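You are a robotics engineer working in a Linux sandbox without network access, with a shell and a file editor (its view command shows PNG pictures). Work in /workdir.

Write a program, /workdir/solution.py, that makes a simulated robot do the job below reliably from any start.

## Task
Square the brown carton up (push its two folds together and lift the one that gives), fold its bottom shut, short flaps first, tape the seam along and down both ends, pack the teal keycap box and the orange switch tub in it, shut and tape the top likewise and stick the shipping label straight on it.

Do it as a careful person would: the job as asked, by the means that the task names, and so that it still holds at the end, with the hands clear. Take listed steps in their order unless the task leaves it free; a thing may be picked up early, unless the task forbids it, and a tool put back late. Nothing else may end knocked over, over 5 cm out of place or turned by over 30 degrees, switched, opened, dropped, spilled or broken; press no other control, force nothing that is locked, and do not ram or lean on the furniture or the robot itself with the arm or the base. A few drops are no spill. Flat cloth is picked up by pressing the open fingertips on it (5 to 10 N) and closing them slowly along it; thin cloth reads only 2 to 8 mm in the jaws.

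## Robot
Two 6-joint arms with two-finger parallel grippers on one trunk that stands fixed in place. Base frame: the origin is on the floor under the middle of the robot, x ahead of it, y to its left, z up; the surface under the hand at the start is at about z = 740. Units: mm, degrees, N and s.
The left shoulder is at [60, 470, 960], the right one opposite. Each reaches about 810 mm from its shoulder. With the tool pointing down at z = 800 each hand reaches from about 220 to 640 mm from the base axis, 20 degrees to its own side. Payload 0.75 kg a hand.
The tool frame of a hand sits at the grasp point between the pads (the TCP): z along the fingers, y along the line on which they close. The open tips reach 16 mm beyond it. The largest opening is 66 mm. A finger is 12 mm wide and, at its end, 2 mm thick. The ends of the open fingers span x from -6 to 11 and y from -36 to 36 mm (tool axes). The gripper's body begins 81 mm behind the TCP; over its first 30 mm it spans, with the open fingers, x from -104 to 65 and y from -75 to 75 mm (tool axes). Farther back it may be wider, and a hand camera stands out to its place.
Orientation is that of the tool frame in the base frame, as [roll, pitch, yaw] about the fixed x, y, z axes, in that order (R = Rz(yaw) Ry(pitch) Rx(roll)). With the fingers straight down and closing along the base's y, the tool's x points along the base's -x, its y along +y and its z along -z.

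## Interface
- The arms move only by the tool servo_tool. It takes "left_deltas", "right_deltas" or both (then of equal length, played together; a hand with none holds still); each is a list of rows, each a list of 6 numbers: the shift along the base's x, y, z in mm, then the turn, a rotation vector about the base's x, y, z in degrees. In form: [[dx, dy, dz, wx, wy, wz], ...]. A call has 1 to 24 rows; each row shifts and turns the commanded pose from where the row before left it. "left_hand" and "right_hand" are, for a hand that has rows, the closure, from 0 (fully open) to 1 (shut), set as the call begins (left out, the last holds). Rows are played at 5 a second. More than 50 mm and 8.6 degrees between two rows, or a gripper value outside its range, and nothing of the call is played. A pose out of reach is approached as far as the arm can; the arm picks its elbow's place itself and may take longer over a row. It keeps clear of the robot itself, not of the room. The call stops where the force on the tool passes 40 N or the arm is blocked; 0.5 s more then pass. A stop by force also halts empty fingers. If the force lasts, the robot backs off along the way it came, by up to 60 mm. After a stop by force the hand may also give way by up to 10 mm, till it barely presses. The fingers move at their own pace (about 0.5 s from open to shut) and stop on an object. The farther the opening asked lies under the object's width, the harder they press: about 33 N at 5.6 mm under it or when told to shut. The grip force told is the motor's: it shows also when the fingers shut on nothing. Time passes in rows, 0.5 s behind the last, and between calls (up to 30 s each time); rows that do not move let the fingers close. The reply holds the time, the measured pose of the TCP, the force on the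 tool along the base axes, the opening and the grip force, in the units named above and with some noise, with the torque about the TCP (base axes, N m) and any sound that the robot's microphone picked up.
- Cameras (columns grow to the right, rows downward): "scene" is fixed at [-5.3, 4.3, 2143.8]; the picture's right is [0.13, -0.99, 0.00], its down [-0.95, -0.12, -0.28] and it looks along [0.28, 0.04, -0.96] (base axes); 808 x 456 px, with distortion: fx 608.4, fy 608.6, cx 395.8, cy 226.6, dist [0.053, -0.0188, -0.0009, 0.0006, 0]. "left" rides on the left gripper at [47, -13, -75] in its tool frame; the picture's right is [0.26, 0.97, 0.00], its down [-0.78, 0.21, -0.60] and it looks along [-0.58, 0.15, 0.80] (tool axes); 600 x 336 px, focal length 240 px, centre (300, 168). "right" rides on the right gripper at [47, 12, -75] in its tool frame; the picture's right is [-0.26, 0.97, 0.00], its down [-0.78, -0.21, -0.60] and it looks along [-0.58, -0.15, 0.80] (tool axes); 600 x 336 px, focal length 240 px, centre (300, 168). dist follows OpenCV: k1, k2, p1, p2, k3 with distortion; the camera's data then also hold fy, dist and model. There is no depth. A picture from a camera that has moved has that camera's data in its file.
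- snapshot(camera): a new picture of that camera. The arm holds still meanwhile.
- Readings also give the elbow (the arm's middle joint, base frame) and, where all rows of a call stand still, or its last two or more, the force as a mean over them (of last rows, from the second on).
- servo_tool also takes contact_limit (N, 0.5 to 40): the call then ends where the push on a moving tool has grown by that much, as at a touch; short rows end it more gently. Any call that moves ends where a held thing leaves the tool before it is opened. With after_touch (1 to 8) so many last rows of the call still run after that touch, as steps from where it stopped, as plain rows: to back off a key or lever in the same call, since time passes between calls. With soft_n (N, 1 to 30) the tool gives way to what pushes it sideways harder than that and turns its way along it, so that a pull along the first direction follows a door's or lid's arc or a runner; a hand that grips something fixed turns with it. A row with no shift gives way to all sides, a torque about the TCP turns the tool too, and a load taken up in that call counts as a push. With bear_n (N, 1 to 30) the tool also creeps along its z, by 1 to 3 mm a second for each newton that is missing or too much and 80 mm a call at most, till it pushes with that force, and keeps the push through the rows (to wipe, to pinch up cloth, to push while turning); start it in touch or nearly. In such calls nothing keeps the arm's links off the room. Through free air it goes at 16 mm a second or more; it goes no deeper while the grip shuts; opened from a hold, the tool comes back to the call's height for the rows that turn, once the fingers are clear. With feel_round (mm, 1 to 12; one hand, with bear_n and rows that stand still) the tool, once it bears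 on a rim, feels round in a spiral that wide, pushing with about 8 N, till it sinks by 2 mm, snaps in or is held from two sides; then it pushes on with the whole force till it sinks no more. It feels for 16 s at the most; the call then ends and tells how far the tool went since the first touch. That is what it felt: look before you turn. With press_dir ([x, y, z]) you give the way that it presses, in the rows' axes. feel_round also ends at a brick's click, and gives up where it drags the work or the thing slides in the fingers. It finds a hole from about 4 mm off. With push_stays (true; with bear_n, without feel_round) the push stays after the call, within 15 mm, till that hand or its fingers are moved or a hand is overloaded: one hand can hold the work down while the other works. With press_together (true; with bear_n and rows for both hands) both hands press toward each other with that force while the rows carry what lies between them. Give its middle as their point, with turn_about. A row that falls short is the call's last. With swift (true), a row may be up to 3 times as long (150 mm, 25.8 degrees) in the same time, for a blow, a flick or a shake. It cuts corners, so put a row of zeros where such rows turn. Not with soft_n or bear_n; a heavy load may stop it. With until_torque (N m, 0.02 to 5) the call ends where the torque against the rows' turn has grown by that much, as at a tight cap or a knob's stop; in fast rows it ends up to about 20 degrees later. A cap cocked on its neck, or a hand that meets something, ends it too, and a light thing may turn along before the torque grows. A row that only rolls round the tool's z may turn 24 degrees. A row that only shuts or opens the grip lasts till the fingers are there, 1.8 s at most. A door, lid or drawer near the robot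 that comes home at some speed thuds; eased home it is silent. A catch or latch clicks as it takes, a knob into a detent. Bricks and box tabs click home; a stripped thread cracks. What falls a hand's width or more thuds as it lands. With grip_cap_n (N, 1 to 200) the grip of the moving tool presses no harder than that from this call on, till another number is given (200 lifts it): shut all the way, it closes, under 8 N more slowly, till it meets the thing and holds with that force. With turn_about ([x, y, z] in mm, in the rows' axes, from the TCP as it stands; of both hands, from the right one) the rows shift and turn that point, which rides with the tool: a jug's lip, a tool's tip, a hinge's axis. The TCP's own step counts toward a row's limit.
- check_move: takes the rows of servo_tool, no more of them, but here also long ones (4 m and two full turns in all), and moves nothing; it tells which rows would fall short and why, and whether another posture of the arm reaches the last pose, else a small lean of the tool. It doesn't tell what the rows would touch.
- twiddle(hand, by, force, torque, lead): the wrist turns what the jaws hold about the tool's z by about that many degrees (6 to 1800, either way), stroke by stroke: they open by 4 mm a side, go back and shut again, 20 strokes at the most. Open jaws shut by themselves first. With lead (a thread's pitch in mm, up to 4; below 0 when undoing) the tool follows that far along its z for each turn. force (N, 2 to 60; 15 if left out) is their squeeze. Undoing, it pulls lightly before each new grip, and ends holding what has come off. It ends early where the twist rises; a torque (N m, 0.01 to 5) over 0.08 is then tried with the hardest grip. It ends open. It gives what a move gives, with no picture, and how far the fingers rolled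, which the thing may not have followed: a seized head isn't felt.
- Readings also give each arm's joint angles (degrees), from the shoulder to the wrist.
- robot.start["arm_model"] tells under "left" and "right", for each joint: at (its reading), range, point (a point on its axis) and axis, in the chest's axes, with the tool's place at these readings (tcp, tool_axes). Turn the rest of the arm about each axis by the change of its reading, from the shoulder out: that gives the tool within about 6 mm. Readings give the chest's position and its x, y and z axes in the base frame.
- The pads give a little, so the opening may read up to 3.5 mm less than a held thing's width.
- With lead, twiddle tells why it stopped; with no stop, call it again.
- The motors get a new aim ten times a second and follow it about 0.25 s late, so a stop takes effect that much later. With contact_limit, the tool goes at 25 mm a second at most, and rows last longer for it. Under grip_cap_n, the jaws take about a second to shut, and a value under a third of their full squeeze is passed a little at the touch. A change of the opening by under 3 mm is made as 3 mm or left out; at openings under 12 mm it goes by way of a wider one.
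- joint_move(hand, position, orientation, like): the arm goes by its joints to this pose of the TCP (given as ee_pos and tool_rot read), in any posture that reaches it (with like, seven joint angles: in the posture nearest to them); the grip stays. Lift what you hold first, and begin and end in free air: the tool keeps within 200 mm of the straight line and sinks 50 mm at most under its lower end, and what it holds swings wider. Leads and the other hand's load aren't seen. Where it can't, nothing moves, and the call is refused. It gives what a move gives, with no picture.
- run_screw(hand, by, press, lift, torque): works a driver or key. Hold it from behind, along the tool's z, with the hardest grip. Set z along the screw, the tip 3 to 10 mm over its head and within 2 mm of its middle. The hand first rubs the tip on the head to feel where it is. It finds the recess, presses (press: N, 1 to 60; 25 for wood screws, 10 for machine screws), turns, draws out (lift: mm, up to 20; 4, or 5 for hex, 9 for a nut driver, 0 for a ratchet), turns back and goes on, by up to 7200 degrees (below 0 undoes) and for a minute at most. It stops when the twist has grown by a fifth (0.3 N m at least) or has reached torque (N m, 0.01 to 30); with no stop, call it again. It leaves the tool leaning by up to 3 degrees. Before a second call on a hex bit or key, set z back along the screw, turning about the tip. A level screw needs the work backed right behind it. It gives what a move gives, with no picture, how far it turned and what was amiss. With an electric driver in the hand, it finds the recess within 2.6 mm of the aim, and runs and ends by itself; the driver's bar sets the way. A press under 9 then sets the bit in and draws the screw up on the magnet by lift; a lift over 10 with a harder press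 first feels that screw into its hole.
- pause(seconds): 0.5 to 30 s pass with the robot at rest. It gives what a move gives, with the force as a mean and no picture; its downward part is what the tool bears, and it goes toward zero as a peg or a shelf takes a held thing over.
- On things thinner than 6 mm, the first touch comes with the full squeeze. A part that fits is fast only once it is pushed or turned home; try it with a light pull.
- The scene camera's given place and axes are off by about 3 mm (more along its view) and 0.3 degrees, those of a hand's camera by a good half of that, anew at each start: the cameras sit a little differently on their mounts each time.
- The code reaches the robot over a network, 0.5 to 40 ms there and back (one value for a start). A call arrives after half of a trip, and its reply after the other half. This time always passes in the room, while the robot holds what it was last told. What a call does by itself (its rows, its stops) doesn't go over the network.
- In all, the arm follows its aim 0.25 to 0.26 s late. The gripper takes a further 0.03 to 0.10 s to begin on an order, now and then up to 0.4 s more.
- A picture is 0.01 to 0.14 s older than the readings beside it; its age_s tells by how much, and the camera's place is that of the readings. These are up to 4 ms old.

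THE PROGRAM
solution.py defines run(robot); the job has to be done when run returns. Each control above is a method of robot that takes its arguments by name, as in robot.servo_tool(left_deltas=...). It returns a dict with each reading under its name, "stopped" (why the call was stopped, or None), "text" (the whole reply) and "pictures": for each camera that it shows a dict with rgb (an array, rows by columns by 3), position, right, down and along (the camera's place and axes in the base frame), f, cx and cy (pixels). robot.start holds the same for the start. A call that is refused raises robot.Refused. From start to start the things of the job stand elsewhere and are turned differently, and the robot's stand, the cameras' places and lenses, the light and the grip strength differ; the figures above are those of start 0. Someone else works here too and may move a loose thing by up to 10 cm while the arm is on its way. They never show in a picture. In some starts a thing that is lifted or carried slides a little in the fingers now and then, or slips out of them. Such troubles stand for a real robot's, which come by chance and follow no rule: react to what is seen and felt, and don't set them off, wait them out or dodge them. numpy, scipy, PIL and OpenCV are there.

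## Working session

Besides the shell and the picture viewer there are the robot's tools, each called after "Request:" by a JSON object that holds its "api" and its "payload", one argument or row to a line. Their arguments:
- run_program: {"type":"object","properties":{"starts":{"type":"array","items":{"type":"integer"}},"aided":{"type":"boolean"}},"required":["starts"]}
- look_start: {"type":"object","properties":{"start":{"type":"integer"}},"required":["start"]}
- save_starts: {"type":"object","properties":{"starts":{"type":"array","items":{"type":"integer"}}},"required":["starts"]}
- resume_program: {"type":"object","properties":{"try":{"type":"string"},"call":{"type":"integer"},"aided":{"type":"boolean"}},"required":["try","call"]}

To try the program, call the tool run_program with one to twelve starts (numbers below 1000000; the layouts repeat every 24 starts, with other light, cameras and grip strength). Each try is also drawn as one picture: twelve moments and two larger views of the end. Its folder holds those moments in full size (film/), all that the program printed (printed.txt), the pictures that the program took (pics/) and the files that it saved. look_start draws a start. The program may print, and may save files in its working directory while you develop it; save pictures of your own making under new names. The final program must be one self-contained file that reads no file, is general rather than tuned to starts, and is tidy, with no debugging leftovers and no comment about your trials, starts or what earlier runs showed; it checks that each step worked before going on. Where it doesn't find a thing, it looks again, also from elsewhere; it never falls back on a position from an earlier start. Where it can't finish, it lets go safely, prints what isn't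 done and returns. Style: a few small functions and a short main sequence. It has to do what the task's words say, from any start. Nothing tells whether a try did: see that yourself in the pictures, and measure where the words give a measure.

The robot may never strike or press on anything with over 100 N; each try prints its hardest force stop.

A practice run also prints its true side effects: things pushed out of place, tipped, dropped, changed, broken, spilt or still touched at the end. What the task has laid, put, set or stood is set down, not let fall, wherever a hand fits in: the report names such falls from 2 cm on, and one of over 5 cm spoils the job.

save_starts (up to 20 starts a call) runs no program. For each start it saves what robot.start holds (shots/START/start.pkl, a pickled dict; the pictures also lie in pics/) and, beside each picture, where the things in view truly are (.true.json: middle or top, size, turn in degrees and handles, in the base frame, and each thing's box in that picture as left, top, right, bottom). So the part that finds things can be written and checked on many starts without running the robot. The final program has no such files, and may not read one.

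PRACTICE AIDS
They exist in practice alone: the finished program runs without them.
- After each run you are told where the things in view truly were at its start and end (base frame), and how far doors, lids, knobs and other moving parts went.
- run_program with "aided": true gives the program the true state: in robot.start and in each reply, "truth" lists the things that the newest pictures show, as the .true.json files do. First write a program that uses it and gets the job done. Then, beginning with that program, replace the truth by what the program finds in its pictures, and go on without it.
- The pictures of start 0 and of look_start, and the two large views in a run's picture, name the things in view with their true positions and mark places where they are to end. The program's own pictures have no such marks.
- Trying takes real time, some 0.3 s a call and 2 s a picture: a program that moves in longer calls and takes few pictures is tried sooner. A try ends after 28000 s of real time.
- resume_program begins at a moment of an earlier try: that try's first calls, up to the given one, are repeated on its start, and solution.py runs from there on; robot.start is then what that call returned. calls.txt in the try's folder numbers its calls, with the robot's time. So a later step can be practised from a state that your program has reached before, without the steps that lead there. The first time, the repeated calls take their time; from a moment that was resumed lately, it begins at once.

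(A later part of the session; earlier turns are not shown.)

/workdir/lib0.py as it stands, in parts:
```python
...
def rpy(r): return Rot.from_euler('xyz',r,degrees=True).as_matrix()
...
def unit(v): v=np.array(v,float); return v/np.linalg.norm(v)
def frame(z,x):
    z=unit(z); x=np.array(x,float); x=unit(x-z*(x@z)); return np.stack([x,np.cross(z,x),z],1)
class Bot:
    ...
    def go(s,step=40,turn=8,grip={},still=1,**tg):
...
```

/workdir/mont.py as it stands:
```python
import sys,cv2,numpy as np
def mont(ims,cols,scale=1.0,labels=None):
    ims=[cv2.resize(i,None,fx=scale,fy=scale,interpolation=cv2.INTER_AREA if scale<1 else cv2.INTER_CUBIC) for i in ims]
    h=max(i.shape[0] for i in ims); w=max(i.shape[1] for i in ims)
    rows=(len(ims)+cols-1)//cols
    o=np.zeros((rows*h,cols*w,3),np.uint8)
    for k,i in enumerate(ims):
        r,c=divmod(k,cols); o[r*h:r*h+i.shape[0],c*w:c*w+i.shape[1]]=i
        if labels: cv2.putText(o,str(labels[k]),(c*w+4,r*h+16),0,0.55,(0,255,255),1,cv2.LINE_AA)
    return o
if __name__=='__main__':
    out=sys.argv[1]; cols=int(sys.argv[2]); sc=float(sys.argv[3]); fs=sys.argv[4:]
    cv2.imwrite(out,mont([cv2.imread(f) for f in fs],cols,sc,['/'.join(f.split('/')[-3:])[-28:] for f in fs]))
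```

Request:
{"api": "run_program", "payload": {
  "starts": [0],
  "aided": true
}}

```text
start 0: the program ran to its end; ended at 15 s after 21 calls; force stops 0; side effects: none; picture: runs/004_start0/film.png
truly, at the start (base frame, mm): teal keycap box middle [318.0, -242.0, 756.0], turned 125.0 degrees; brown carton inside top [330.0, 211.0, 818.0], turned -69.0 degrees; orange switch tub middle [425.0, -81.0, 771.0], turned -147.0 degrees; shipping label middle [541.0, -128.0, 815.0], turned -92.0 degrees; brown carton left wall middle [357.0, 254.0, 748.0], turned to 2.0 degrees (shut 90.0, open 0.0); brown carton back bottom flap middle [342.0, 56.0, 751.0], turned to 0.0 degrees (shut 90.0, open 0.0); brown carton left bottom flap middle [282.0, 225.0, 748.0], turned to 0.0 degrees (shut 90.0, open 0.0); brown carton left top flap middle [431.0, 282.0, 748.0], turned to 0.0 degrees (shut 90.0, open 0.0); brown carton front bottom flap middle [289.0, 196.0, 742.0], turned to 0.0 degrees (shut 90.0, open 0.0); brown carton front top flap middle [446.0, 255.0, 742.0], turned to 0.0 degrees (shut 90.0, open 0.0); brown carton back wall middle [420.0, 85.0, 751.0], turned to 178.0 degrees (shut 90.0, open 0.0); brown carton back top flap middle [499.0, 115.0, 751.0], turned to 0.0 degrees (shut 90.0, open 0.0); label feeder middle [574.0, -129.0, 777.0], turned -92.0 degrees; blue tape gun middle [443.0, 502.0, 769.0], turned 17.0 degrees; carton leaflet middle [741.0, 226.0, 873.0], turned -94.0 degrees
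truly, at the end (base frame, mm): teal keycap box middle [318.0, -242.0, 756.0], turned 125.0 degrees; brown carton inside top [330.0, 211.0, 818.0], turned -69.0 degrees; orange switch tub middle [425.0, -81.0, 771.0], turned -147.0 degrees; shipping label middle [541.0, -128.0, 815.0], turned -92.0 degrees; brown carton back wall middle [420.0, 85.0, 751.0], turned to 178.0 degrees (shut 90.0, open 0.0); brown carton left wall middle [357.0, 254.0, 748.0], turned to 2.0 degrees (shut 90.0, open 0.0); brown carton back bottom flap middle [342.0, 56.0, 751.0], turned to 0.0 degrees (shut 90.0, open 0.0); brown carton front bottom flap middle [289.0, 196.0, 742.0], turned to 0.0 degrees (shut 90.0, open 0.0); brown carton back top flap middle [499.0, 115.0, 751.0], turned to 0.0 degrees (shut 90.0, open 0.0); brown carton left bottom flap middle [282.0, 225.0, 748.0], turned to 0.0 degrees (shut 90.0, open 0.0); brown carton front top flap middle [446.0, 255.0, 742.0], turned to 0.0 degrees (shut 90.0, open 0.0); brown carton left top flap middle [431.0, 282.0, 748.0], turned to 0.0 degrees (shut 90.0, open 0.0); sticker roll middle [316.0, -500.0, 752.0], turned 90.0 degrees; carton leaflet middle [741.0, 226.0, 873.0], turned -94.0 degrees; label feeder middle [574.0, -129.0, 777.0], turned -92.0 degrees; blue tape gun middle [443.0, 502.0, 769.0], turned 17.0 degrees
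truly, parts that move: brown carton left wall turns from 90 (shut) to 0 (open) degrees: 2 at the start, 2 to 2 on the way, 2 at the end; brown carton back bottom flap turns from 90 (shut) to 0 (open) degrees: 0 at the start, 0 to 0 on the way, 0 at the end; brown carton left bottom flap turns from 90 (shut) to 0 (open) degrees: 0 at the start, 0 to 0 on the way, 0 at the end; brown carton left top flap turns from 90 (shut) to 0 (open) degrees: 0 at the start, 0 to 0 on the way, 0 at the end; brown carton front bottom flap turns from 90 (shut) to 0 (open) degrees: 0 at the start, 0 to 0 on the way, 0 at the end; brown carton front top flap turns from 90 (shut) to 0 (open) degrees: 0 at the start, 0 to 0 on the way, 0 at the end; brown carton back wall turns from 90 (shut) to 0 (open) degrees: 178 at the start, 178 to 178 on the way, 178 at the end; brown carton back top flap turns from 90 (shut) to 0 (open) degrees: 0 at the start, 0 to 0 on the way, 0 at the end
t_torque: [-0.06, 0.02, -0.09]
right_grip_width: 66.1
right_gripper_force: 0.1
right_joint angles: [48.5, 14.7, 0.0, 82.2, 0.1, 83.4, 48.7]
right_elbow: [148.8, -369.9, 1235.1]
left joints allow a turn about the tool's z of: [210.0, -130.0]
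right joints allow a turn about the tool's z of: [120.0, -220.0]
chest position: [0.2, 0.0, 960.0]
chest axes: [[1.0, 0.0, 0.0], [0.0, 1.0, 0.0], [0.0, 0.0, 1.0]]
dict_keys(['stopped', 'text', 't', 'left_ee_pos', 'left_tool_rot', 'left_ft_force', 'left_ft_torque', 'left_grip_width', 'left_gripper_force', 'left_joint angles', 'left_elbow', 'right_ee_pos', 'right_tool_rot', 'right_ft_force', 'right_ft_torque', 'right_grip_width', 'right_gripper_force', 'right_joint angles', 'right_elbow', "left joints allow a turn about the tool's z of", "right joints allow a turn about the tool's z of", 'chest position', 'chest axes', 'truth', 'pictures'])
left err [ 0.  -1.5 -1.9] [ 0.1  0.1 -0. ] F [3.3, -2.8, 0.4] j [36.4, 3.1, 0.0, 93.6, 0.1, 83.5, 36.4]
right err [ 1.4  2.4 -1.8] [-0.2  0.2 -0.3] F [6.9, 7.7, 2.4] j [48.5, 14.7, 0.0, 82.2, 0.1, 83.4, 48.7]
left err [ 0.  -1.4 -1.8] [ 0.1  0.1 -0. ] F [3.3, -2.9, -0.6] j [36.4, 3.1, 0.0, 93.6, 0.1, 83.5, 36.4]
right err [ 1.3  2.3 -1.8] [-0.2  0.2 -0.3] F [6.7, 7.3, 1.0] j [48.5, 14.7, 0.0, 82.3, 0.1, 83.4, 48.7]
left err [-6.6 -0.5 -2.7] [ 0.2  0.7 -0.7] F [-7.8, 4.8, -2.0] j [35.8, 12.2, 0.0, 87.6, -10.0, 67.4, 37.8]
right err [-3.1 -0.6  0.8] [ 0.1  0.1 -0.2] F [-7.1, -5.2, -0.2] j [43.5, 30.9, 0.0, 75.8, 0.1, 73.3, 43.6]
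taken
left err [-3.4  0.9 -1.2] [-0.5  0.4  0.1] F [-4.4, 0.7, 0.2] j [22.6, 17.9, 0.0, 88.1, -9.4, 54.4, 26.9]
right err [-4.7 -1.6  1.1] [ 0.2  0.1 -0.2] F [-10.2, -7.0, 0.2] j [39.1, 42.5, 0.0, 63.0, 0.2, 74.5, 39.1]
left err [-2.4  1.7 -1.6] [ 0.3  0.5 -0.5] F [-8.8, 7.4, -0.4] j [38.2, 34.6, 0.0, 64.8, -14.5, 64.4, 42.0]
right err [-1.5 -2.6 -1.8] [-0.4  0.4  0.4] F [4.7, 6.7, -3.0] j [54.9, 27.0, 0.0, 104.8, -42.9, 37.8, 86.6]
left err [-2.9 -2.9 -0.8] [-0.5  0.3  0.7] F [-7.7, -1.1, -1.6] j [-2.5, 22.7, 0.0, 84.0, -0.4, 100.2, -2.0]
right err [-3.8  1.3  2.6] [ 0.6  0.9 -0.1] F [-0.8, 0.5, -4.0] j [16.1, -19.7, 0.0, 121.2, 0.9, 79.1, 16.0]
left err [-4.3 -2.6 -0.2] [-0.9  0.2  0.3] F [-11.0, -1.9, 0.6] j [-5.3, 45.2, 0.0, 61.9, -1.9, 104.1, -5.2]
left err [-1.7  2.1 -0.7] [-0.9  0.5  0.2] F [8.7, 0.8, -1.9] j [-0.7, 27.1, 0.0, 95.3, 0.5, 89.3, -0.8]
left err [-0.1  2.2 -2.2] [ 0.4 -0.1 -0. ] F [-9.3, 7.6, -2.4] j [38.0, 35.3, 0.0, 63.1, 16.1, 102.8, 38.7]
```

```bash
cd /workdir; ls runs/004_start0 runs/004_start0/pics; head -c 1500 runs/004_start0/calls.txt; python3 mont.py v/a.png 3 1.05 $(ls runs/004_start0/pics/*.png | grep -v scene | grep -v 000_)
```

```text
runs/004_start0:
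calls.txt
film
film.png
pics
printed.txt
solution.py

runs/004_start0/pics:
000_left.json
000_left.png
000_right.json
000_right.png
000_scene.json
000_scene.png
005_left.json
005_left.png
006_right.json
006_right.png
009_left.json
009_left.png
010_right.json
010_right.png
012_left.json
012_left.png
013_right.json
013_right.png
015_left.json
015_left.png
016_scene.json
016_scene.png
018_left.json
018_left.png
020_left.json
020_left.png
023_left.json
023_left.png
1 1.2 s servo_tool
2 2.1 s servo_tool
3 3.0 s servo_tool
4 4.5 s servo_tool
5 4.5 s snapshot
6 4.5 s snapshot
7 5.9 s servo_tool
8 5.9 s snapshot
9 5.9 s snapshot
10 7.4 s servo_tool
11 7.4 s snapshot
12 7.4 s snapshot
13 10.0 s servo_tool
14 10.0 s snapshot
15 10.0 s snapshot
16 11.3 s servo_tool
17 11.3 s snapshot
18 12.7 s servo_tool
19 12.7 s snapshot
20 15.2 s servo_tool
21 15.2 s snapshot
```

View /workdir/v/a.png

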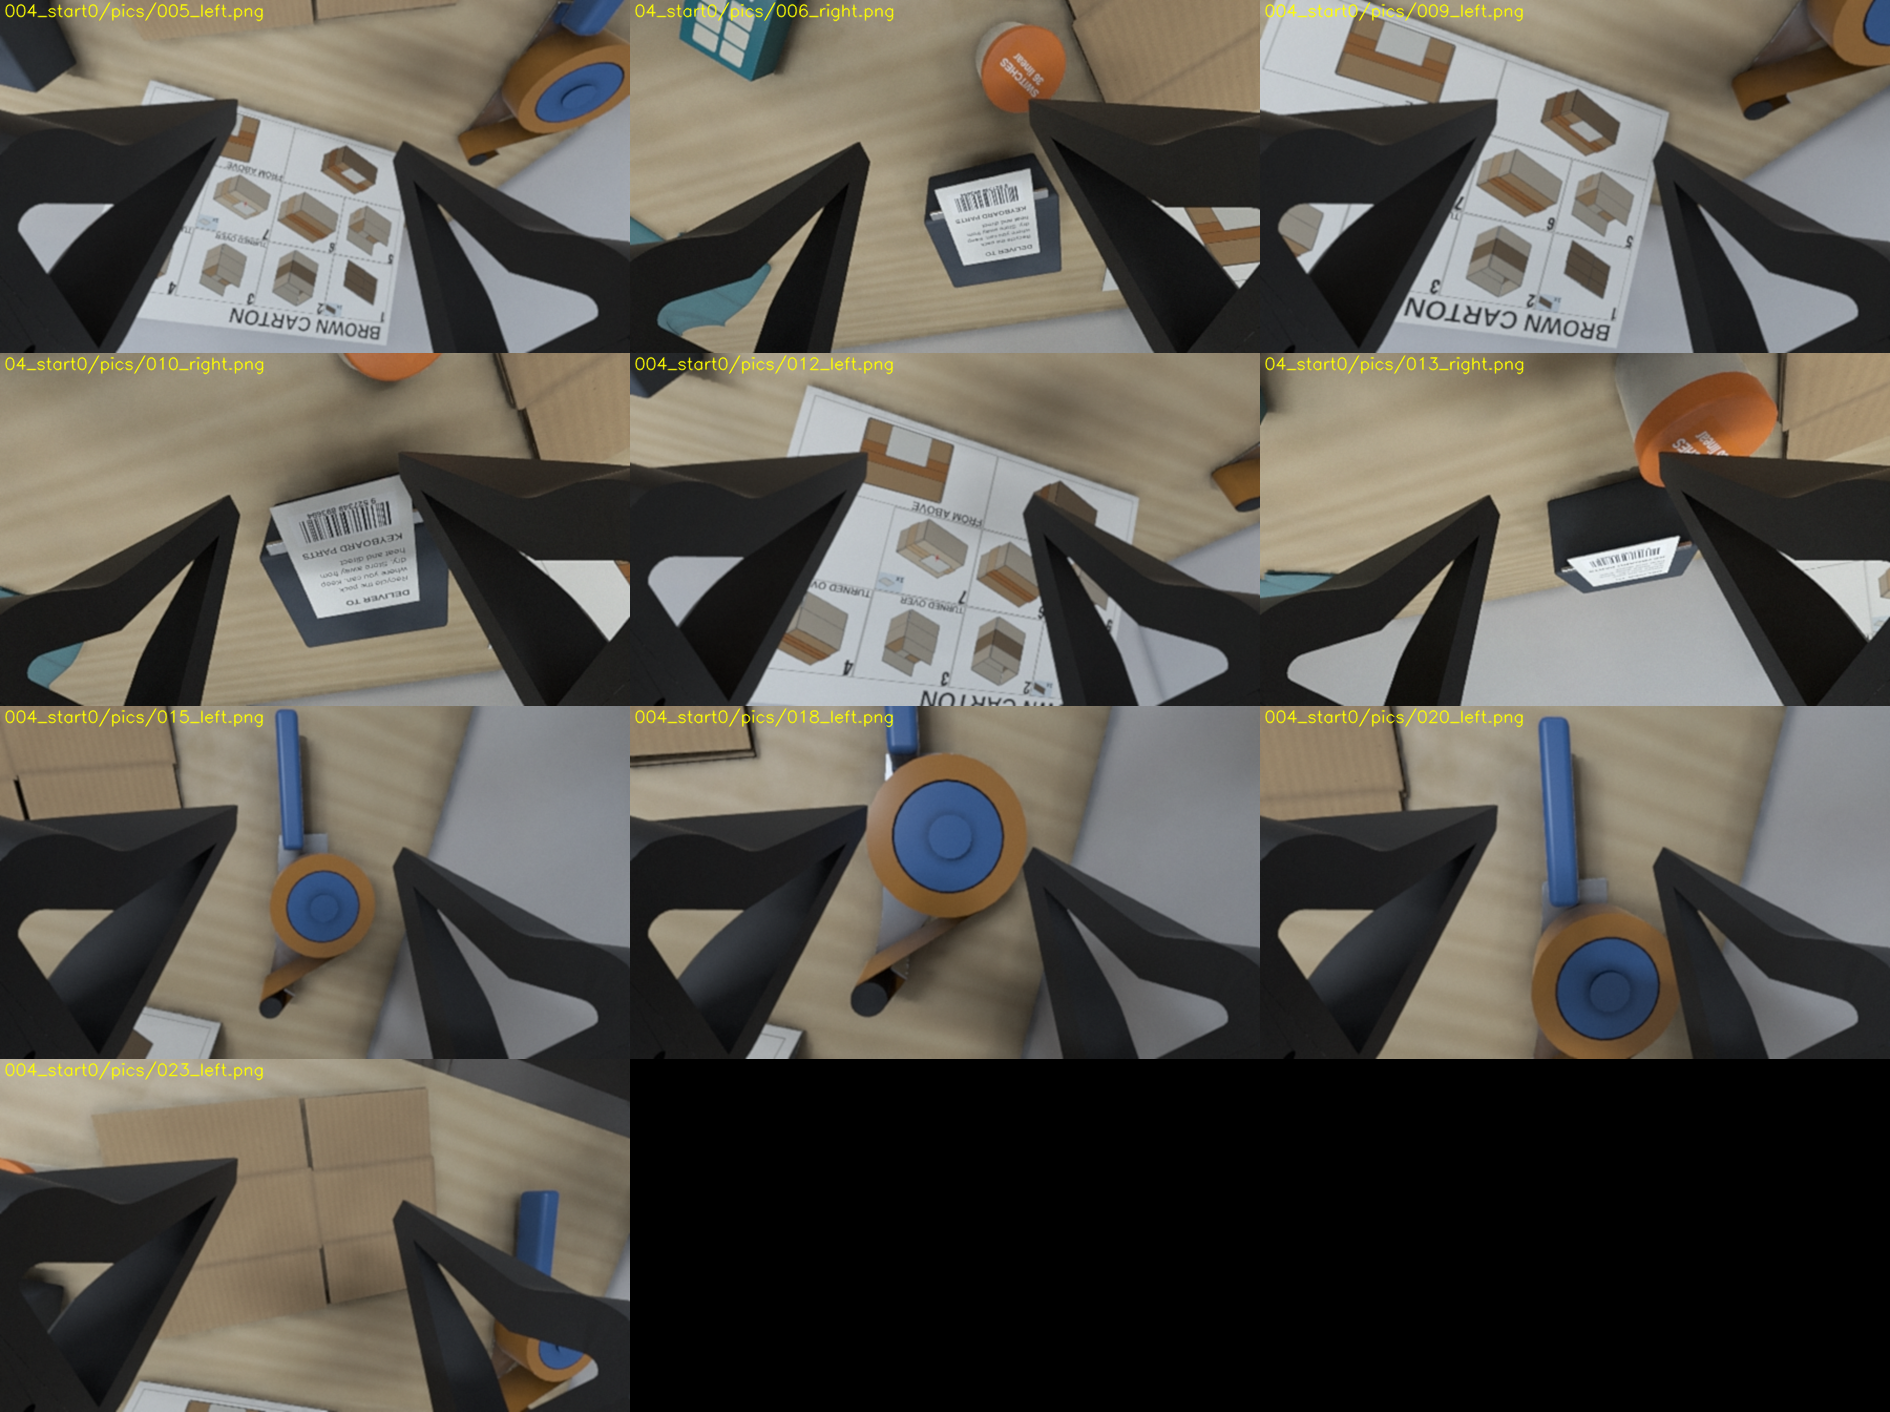

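View /workdir/runs/004_start0/film.png

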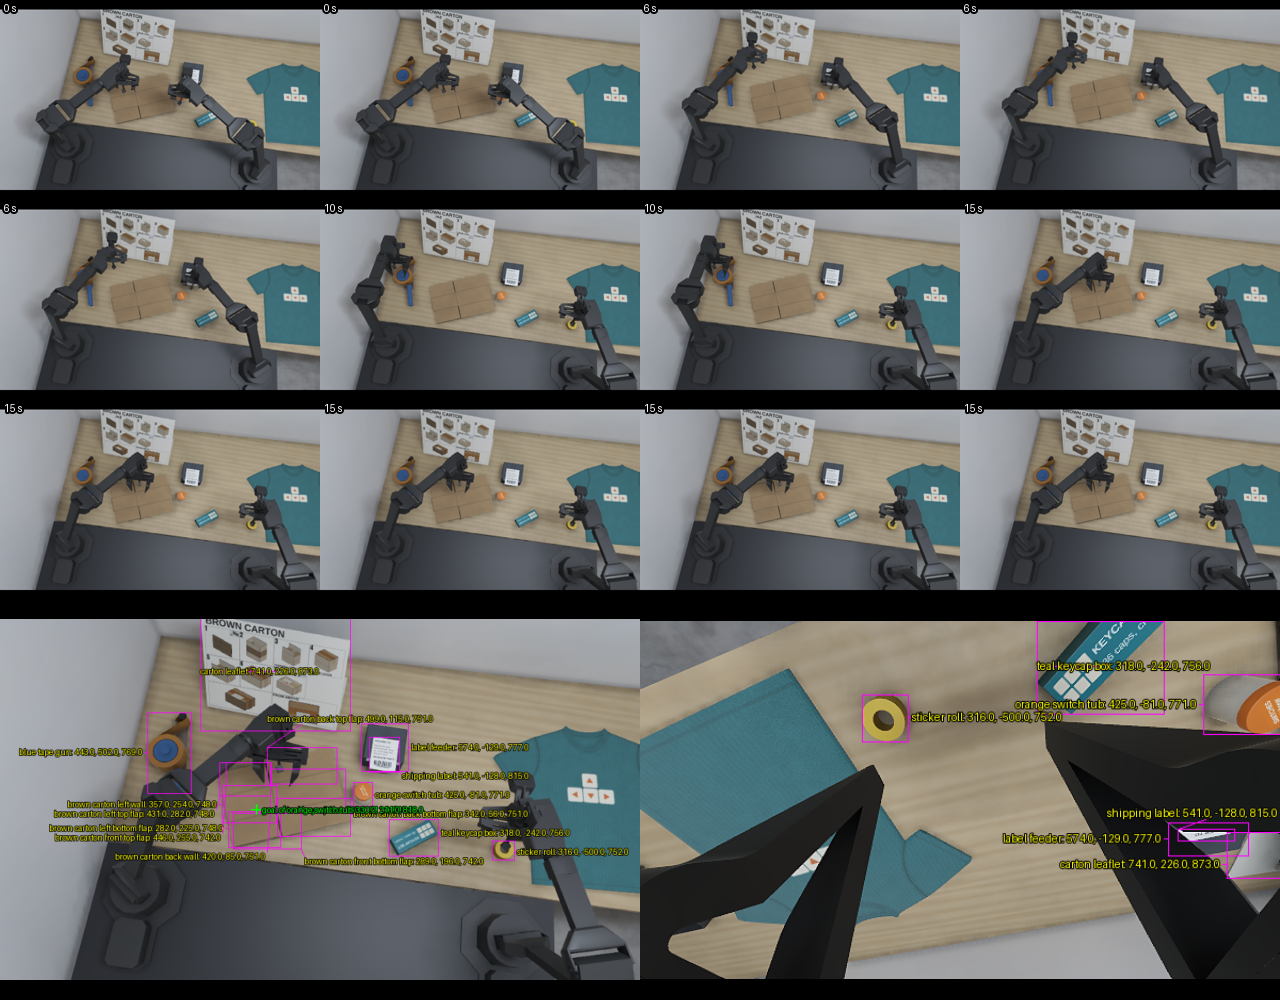

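```bash
cd /workdir; python3 - <<'E'
import cv2,numpy as np
from mont import mont
P='runs/004_start0/pics/'
a=cv2.imread(P+'012_left.png')[20:336,130:500][::-1,::-1]
b=cv2.imread(P+'009_left.png')[0:336,30:400][::-1,::-1]
c=cv2.imread(P+'018_left.png')[0:336,150:450]
d=cv2.imread('shots/3/pics/000_scene.png')[0:320,0:300]; d=cv2.rotate(d,cv2.ROTATE_90_CLOCKWISE)
c=np.clip(c*1.6,0,255).astype(np.uint8)
cv2.imwrite('v/a.png',mont([a,b,c,d],2,2.3))
E
```

```text
(no output)
```

View /workdir/v/a.png

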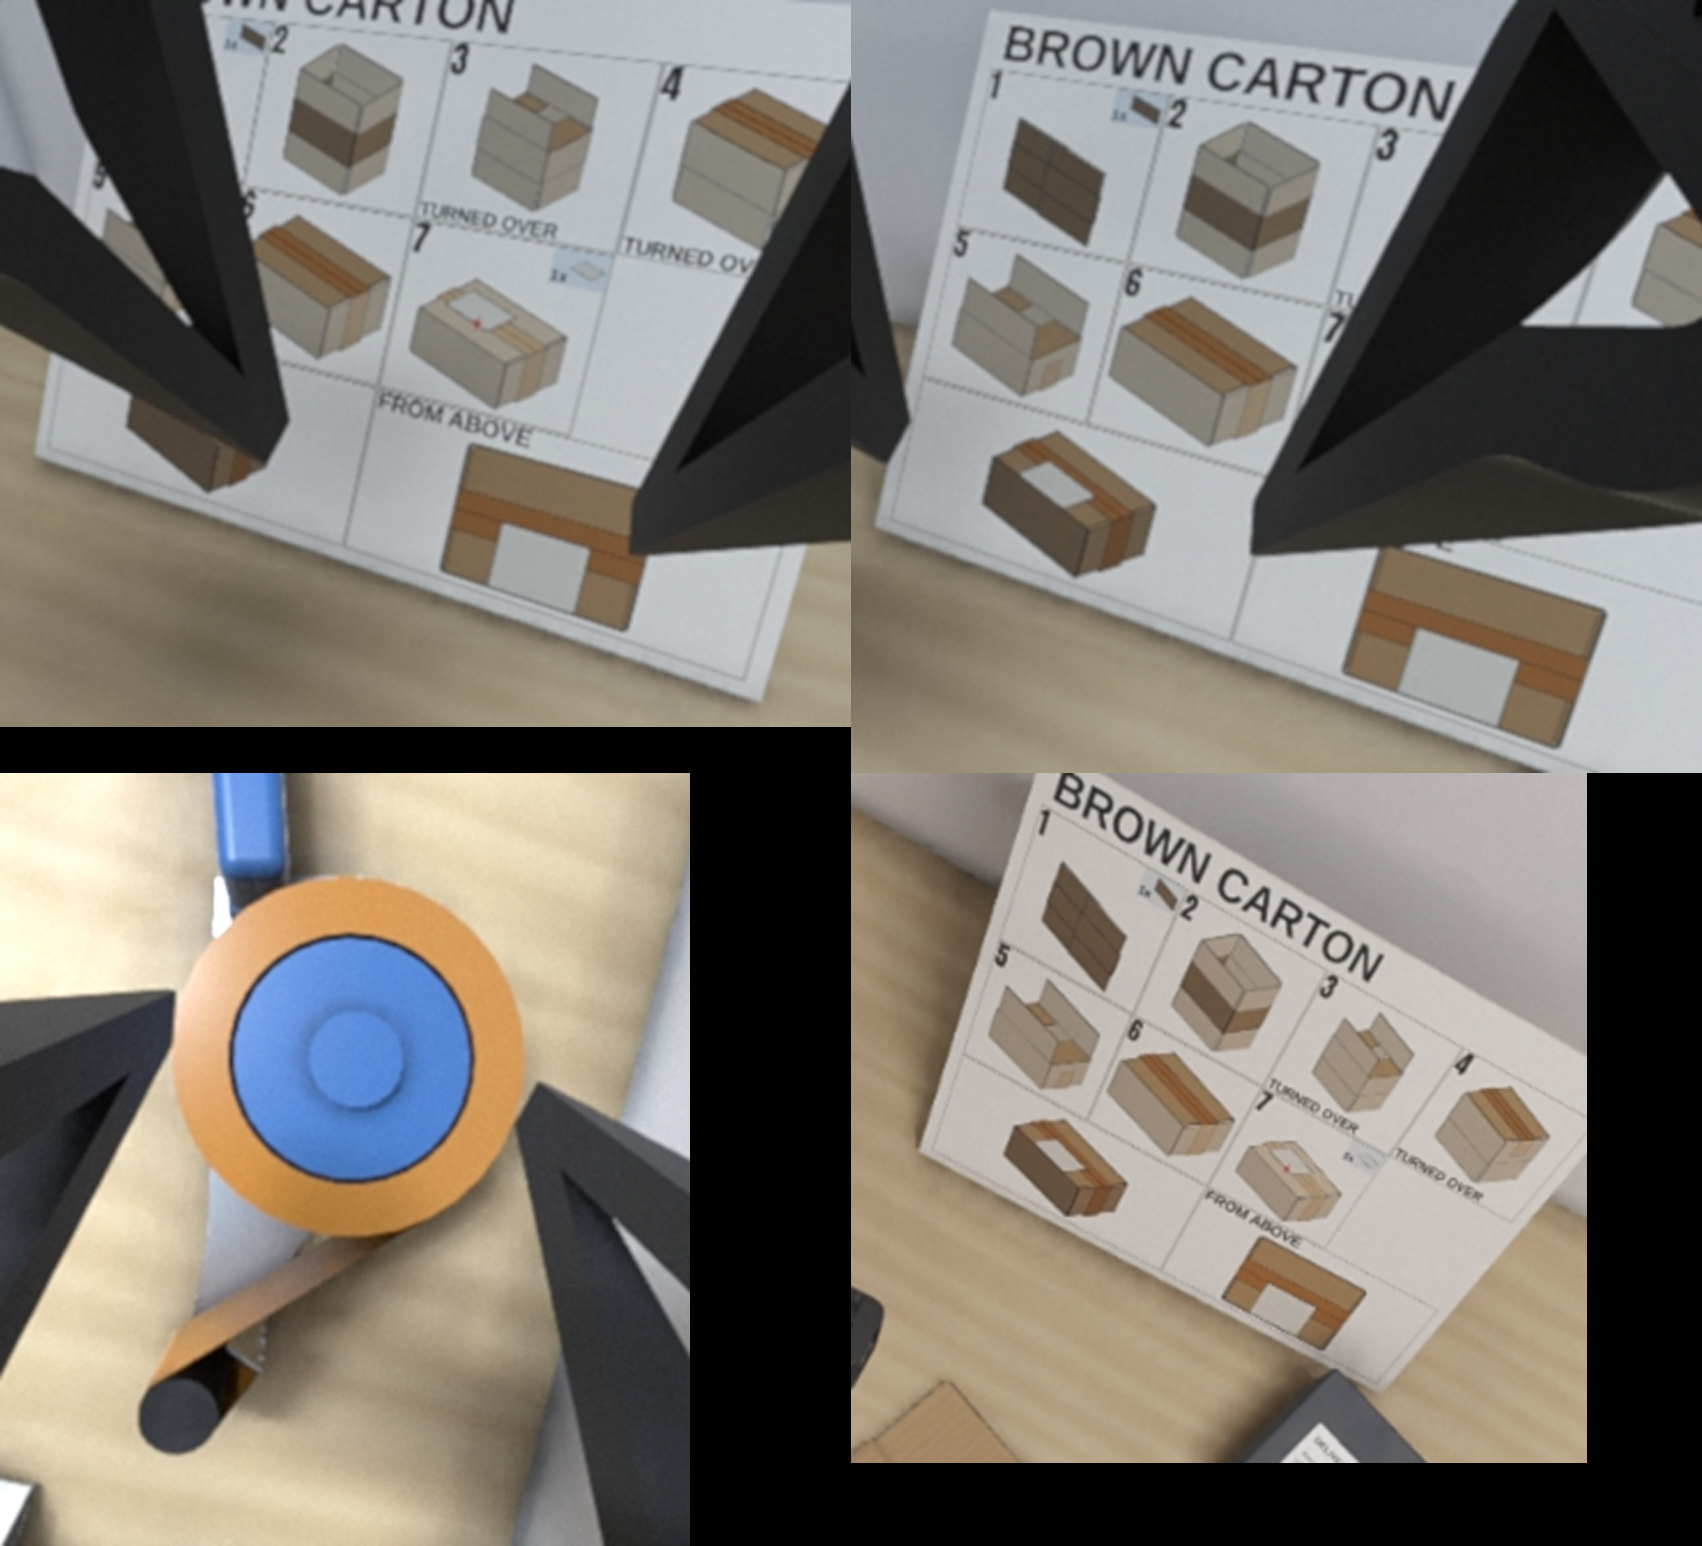

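```bash
cd /workdir; cat > kin.py <<'E'
import numpy as np
from scipy.spatial.transform import Rotation as Rot
SIDE={'left':1,'right':-1}
def Rx(a): c,s=np.cos(np.radians(a)),np.sin(np.radians(a)); return np.array([[1,0,0],[0,c,-s],[0,s,c]])
def Ry(a): c,s=np.cos(np.radians(a)),np.sin(np.radians(a)); return np.array([[c,0,s],[0,1,0],[-s,0,c]])
def Rz(a): c,s=np.cos(np.radians(a)),np.sin(np.radians(a)); return np.array([[c,-s,0],[s,c,0],[0,0,1]])
def fk(h,q,full=False):
    s=SIDE[h]; p0=np.array([60,470*s,960.])
    R=Rz(-s*q[0])@Ry(q[1]); e=p0+R@[59.55,0,300]
    R=R@Ry(q[2]); w=e+R@[0,0,300]
    R=R@Rz(-s*q[3])@Ry(q[4])@Rz(-s*q[5])
    p=w+R@[0,0,199.8]
    return (p,R,e,w) if full else (p,R)
LIM=np.array([[-175,175],[-104,70],[2,178],[-175,175],[-105,126],[-175,175]])
def ik(h,p,R,flip=False):
    s=SIDE[h]; w=np.array(p,float)-R[:,2]*199.8-[60,470*s,960]
    q0=-s*np.degrees(np.arctan2(w[1],w[0])); r=np.hypot(w[0],w[1]); d=np.linalg.norm(w); L=np.hypot(59.55,300)
    if d>L+300-0.01: return None
    a=np.degrees(np.arctan2(r,w[2])); b=np.degrees(np.arccos((L*L+d*d-9e4)/(2*L*d))); c=np.degrees(np.arccos((9e4+d*d-L*L)/(600*d)))
    q1=a-b-11.227; q2=a+c-q1
    M=(Rz(-s*q0)@Ry(q1+q2)).T@R
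    e=Rot.from_matrix(M).as_euler('ZYZ',degrees=True)
    if flip: e=np.array([e[0]+180,-e[1],e[2]+180]); e=(e+180)%360-180
    return np.array([q0,q1,q2,-s*e[0],e[1],-s*e[2]])
def q6(j): return np.array(j)[[0,1,3,4,5,6]]
E
python3 - <<'E'
from kin import *; from lib0 import *
for s in range(4):
    st=pickle.load(open(f'shots/{s}/start.pkl','rb'))
    for h in SIDE:
        q=q6(st['arm_model'][h]['at']); p,R=fk(h,q)
        print(h,(p-st[h+'_ee_pos']).round(1),Rot.from_matrix(R@rpy(st[h+'_tool_rot']).T).as_rotvec(degrees=True).round(2),(ik(h,st[h+'_ee_pos'],rpy(st[h+'_tool_rot']))-q).round(2), st['chest position'])
        P=st['pictures'][h]; R=rpy(st[h+'_tool_rot']); print('   ',(R.T@(P['position']-st[h+'_ee_pos'])).round(1),(R.T@P['right']).round(3),(R.T@P['along']).round(3),P['f'],P['cx'],P['cy'],P['rgb'].shape)
print(ik('right',np.array([400,-130,830])+[-1.5,-2.6,-1.8],frame([0.6,0,-1],[-1,0,0])),ik('left',[540,150,940],frame([0.4,0,-1],[-1,0,0])))
E
cat lib0.py kin.py > solution.py; cat >> solution.py <<'E'
def run(robot):
    b=Bot(robot); rng=np.random.default_rng(1); log=[]
    D=frame([0,0,-1],[-1,0,0])
    park={'left':([250,470,1080],D),'right':([250,-470,1080],D)}
    b.go(**park)
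    def snap(c):
        r=robot.snapshot(camera=c); log.append((c,r))
    snap('scene')
    for h in SIDE:
        s=SIDE[h]; n=0
        while n<26:
            p=np.array([rng.uniform(280,520),rng.uniform(-100,480) if h=='left' else rng.uniform(-350,200),rng.uniform(900,1050)])
            z=unit([rng.uniform(-.7,.5),-s*rng.uniform(-.3,1.0),-1])
            R=frame(z,Rz(rng.uniform(-90,90)-s*30)@[-1,0,0])
            q=ik(h,p,R)
            if q is None or (q<LIM[:,0]+12).any() or (q>LIM[:,1]-8).any() or q[4]<25 or abs(q[3])>80 or q[2]<25: continue
            c=p+R@[47,-13*s,-75]; a=R@[-.58,.15*s,.8]; t=c+a*(740-c[2])/a[2]
            if a[2]>-.6 or not(300<t[0]<700 and -300<t[1]<500): continue
            b.go(**{h:(p,R)}); snap(h); n+=1
        b.go(**park)
    pickle.dump(log,open('log.pkl','wb'))
E
```

```text
left [-0.1  0.1  0. ] [ 0.04  0.   -0.  ] [-0.01  0.    0.    0.03 -0.04 -0.01] [0.2, 0.0, 960.0]
    [ 46.6 -13.3 -76.1] [ 0.256  0.967 -0.001] [-0.577  0.154  0.802] 239.5 300.0 168.0 (336, 600, 3)
right [0.  0.1 0.1] [0.04 0.   0.04] [ 0.    0.01  0.01 -0.03  0.01  0.05] [0.2, 0.0, 960.0]
    [ 45.6  11.8 -76.2] [-0.257  0.966 -0.001] [-0.577 -0.152  0.802] 239.5 300.0 168.0 (336, 600, 3)
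left [-0.2 -0.   0. ] [-0.04  0.08 -0.  ] [ 0.02 -0.    0.   -0.08 -0.03  0.02] [0.1, -0.1, 960.0]
    [ 47.7 -12.4 -75.9] [0.257 0.967 0.001] [-0.577  0.153  0.803] 239.5 300.0 168.0 (336, 600, 3)
right [-0.1  0.  -0.1] [0.03 0.03 0.04] [ 0.01  0.02 -0.04 -0.04  0.04  0.05] [0.1, -0.1, 960.0]
    [ 48.4  11.8 -76.1] [-0.256  0.967 -0.   ] [-0.577 -0.153  0.802] 239.5 300.0 168.0 (336, 600, 3)
left [-0.1 -0.1 -0.2] [-0.02  0.05 -0.04] [-0.01 -0.02 -0.   -0.03 -0.02  0.03] [-0.1, -0.2, 960.1]
    [ 47.3 -12.9 -76.1] [0.257 0.966 0.002] [-0.575  0.152  0.804] 239.5 300.0 168.0 (336, 600, 3)
right [-0.1  0.1 -0.1] [0.   0.05 0.04] [ 0.   -0.04  0.05 -0.04 -0.04  0.04] [-0.1, -0.2, 960.1]
    [ 46.6  11.3 -76.2] [-0.255  0.967  0.002] [-0.576 -0.153  0.803] 239.5 300.0 168.0 (336, 600, 3)
left [-0.1 -0.1 -0.1] [ 0.01  0.07 -0.07] [-0.02 -0.03  0.02 -0.01 -0.06  0.05] [-0.1, 0.2, 959.8]
    [ 46.8 -12.3 -75.6] [0.255 0.967 0.001] [-0.577  0.151  0.803] 239.5 300.0 168.0 (336, 600, 3)
right [-0.   0.1  0. ] [-0.01  0.08  0.09] [ 0.02 -0.08  0.13 -0.07 -0.1   0.1 ] [-0.1, 0.2, 959.8]
    [ 45.9  14.  -76.4] [-0.256  0.967  0.002] [-0.576 -0.154  0.803] 239.5 300.0 168.0 (336, 600, 3)
[ 55.06229433  26.91335553 105.16054096 -43.84920554  37.50454512
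  88.14035307] [ 38.25836851  34.88283438  64.04009423 -14.77383557  64.3985502
  42.71174711]
```

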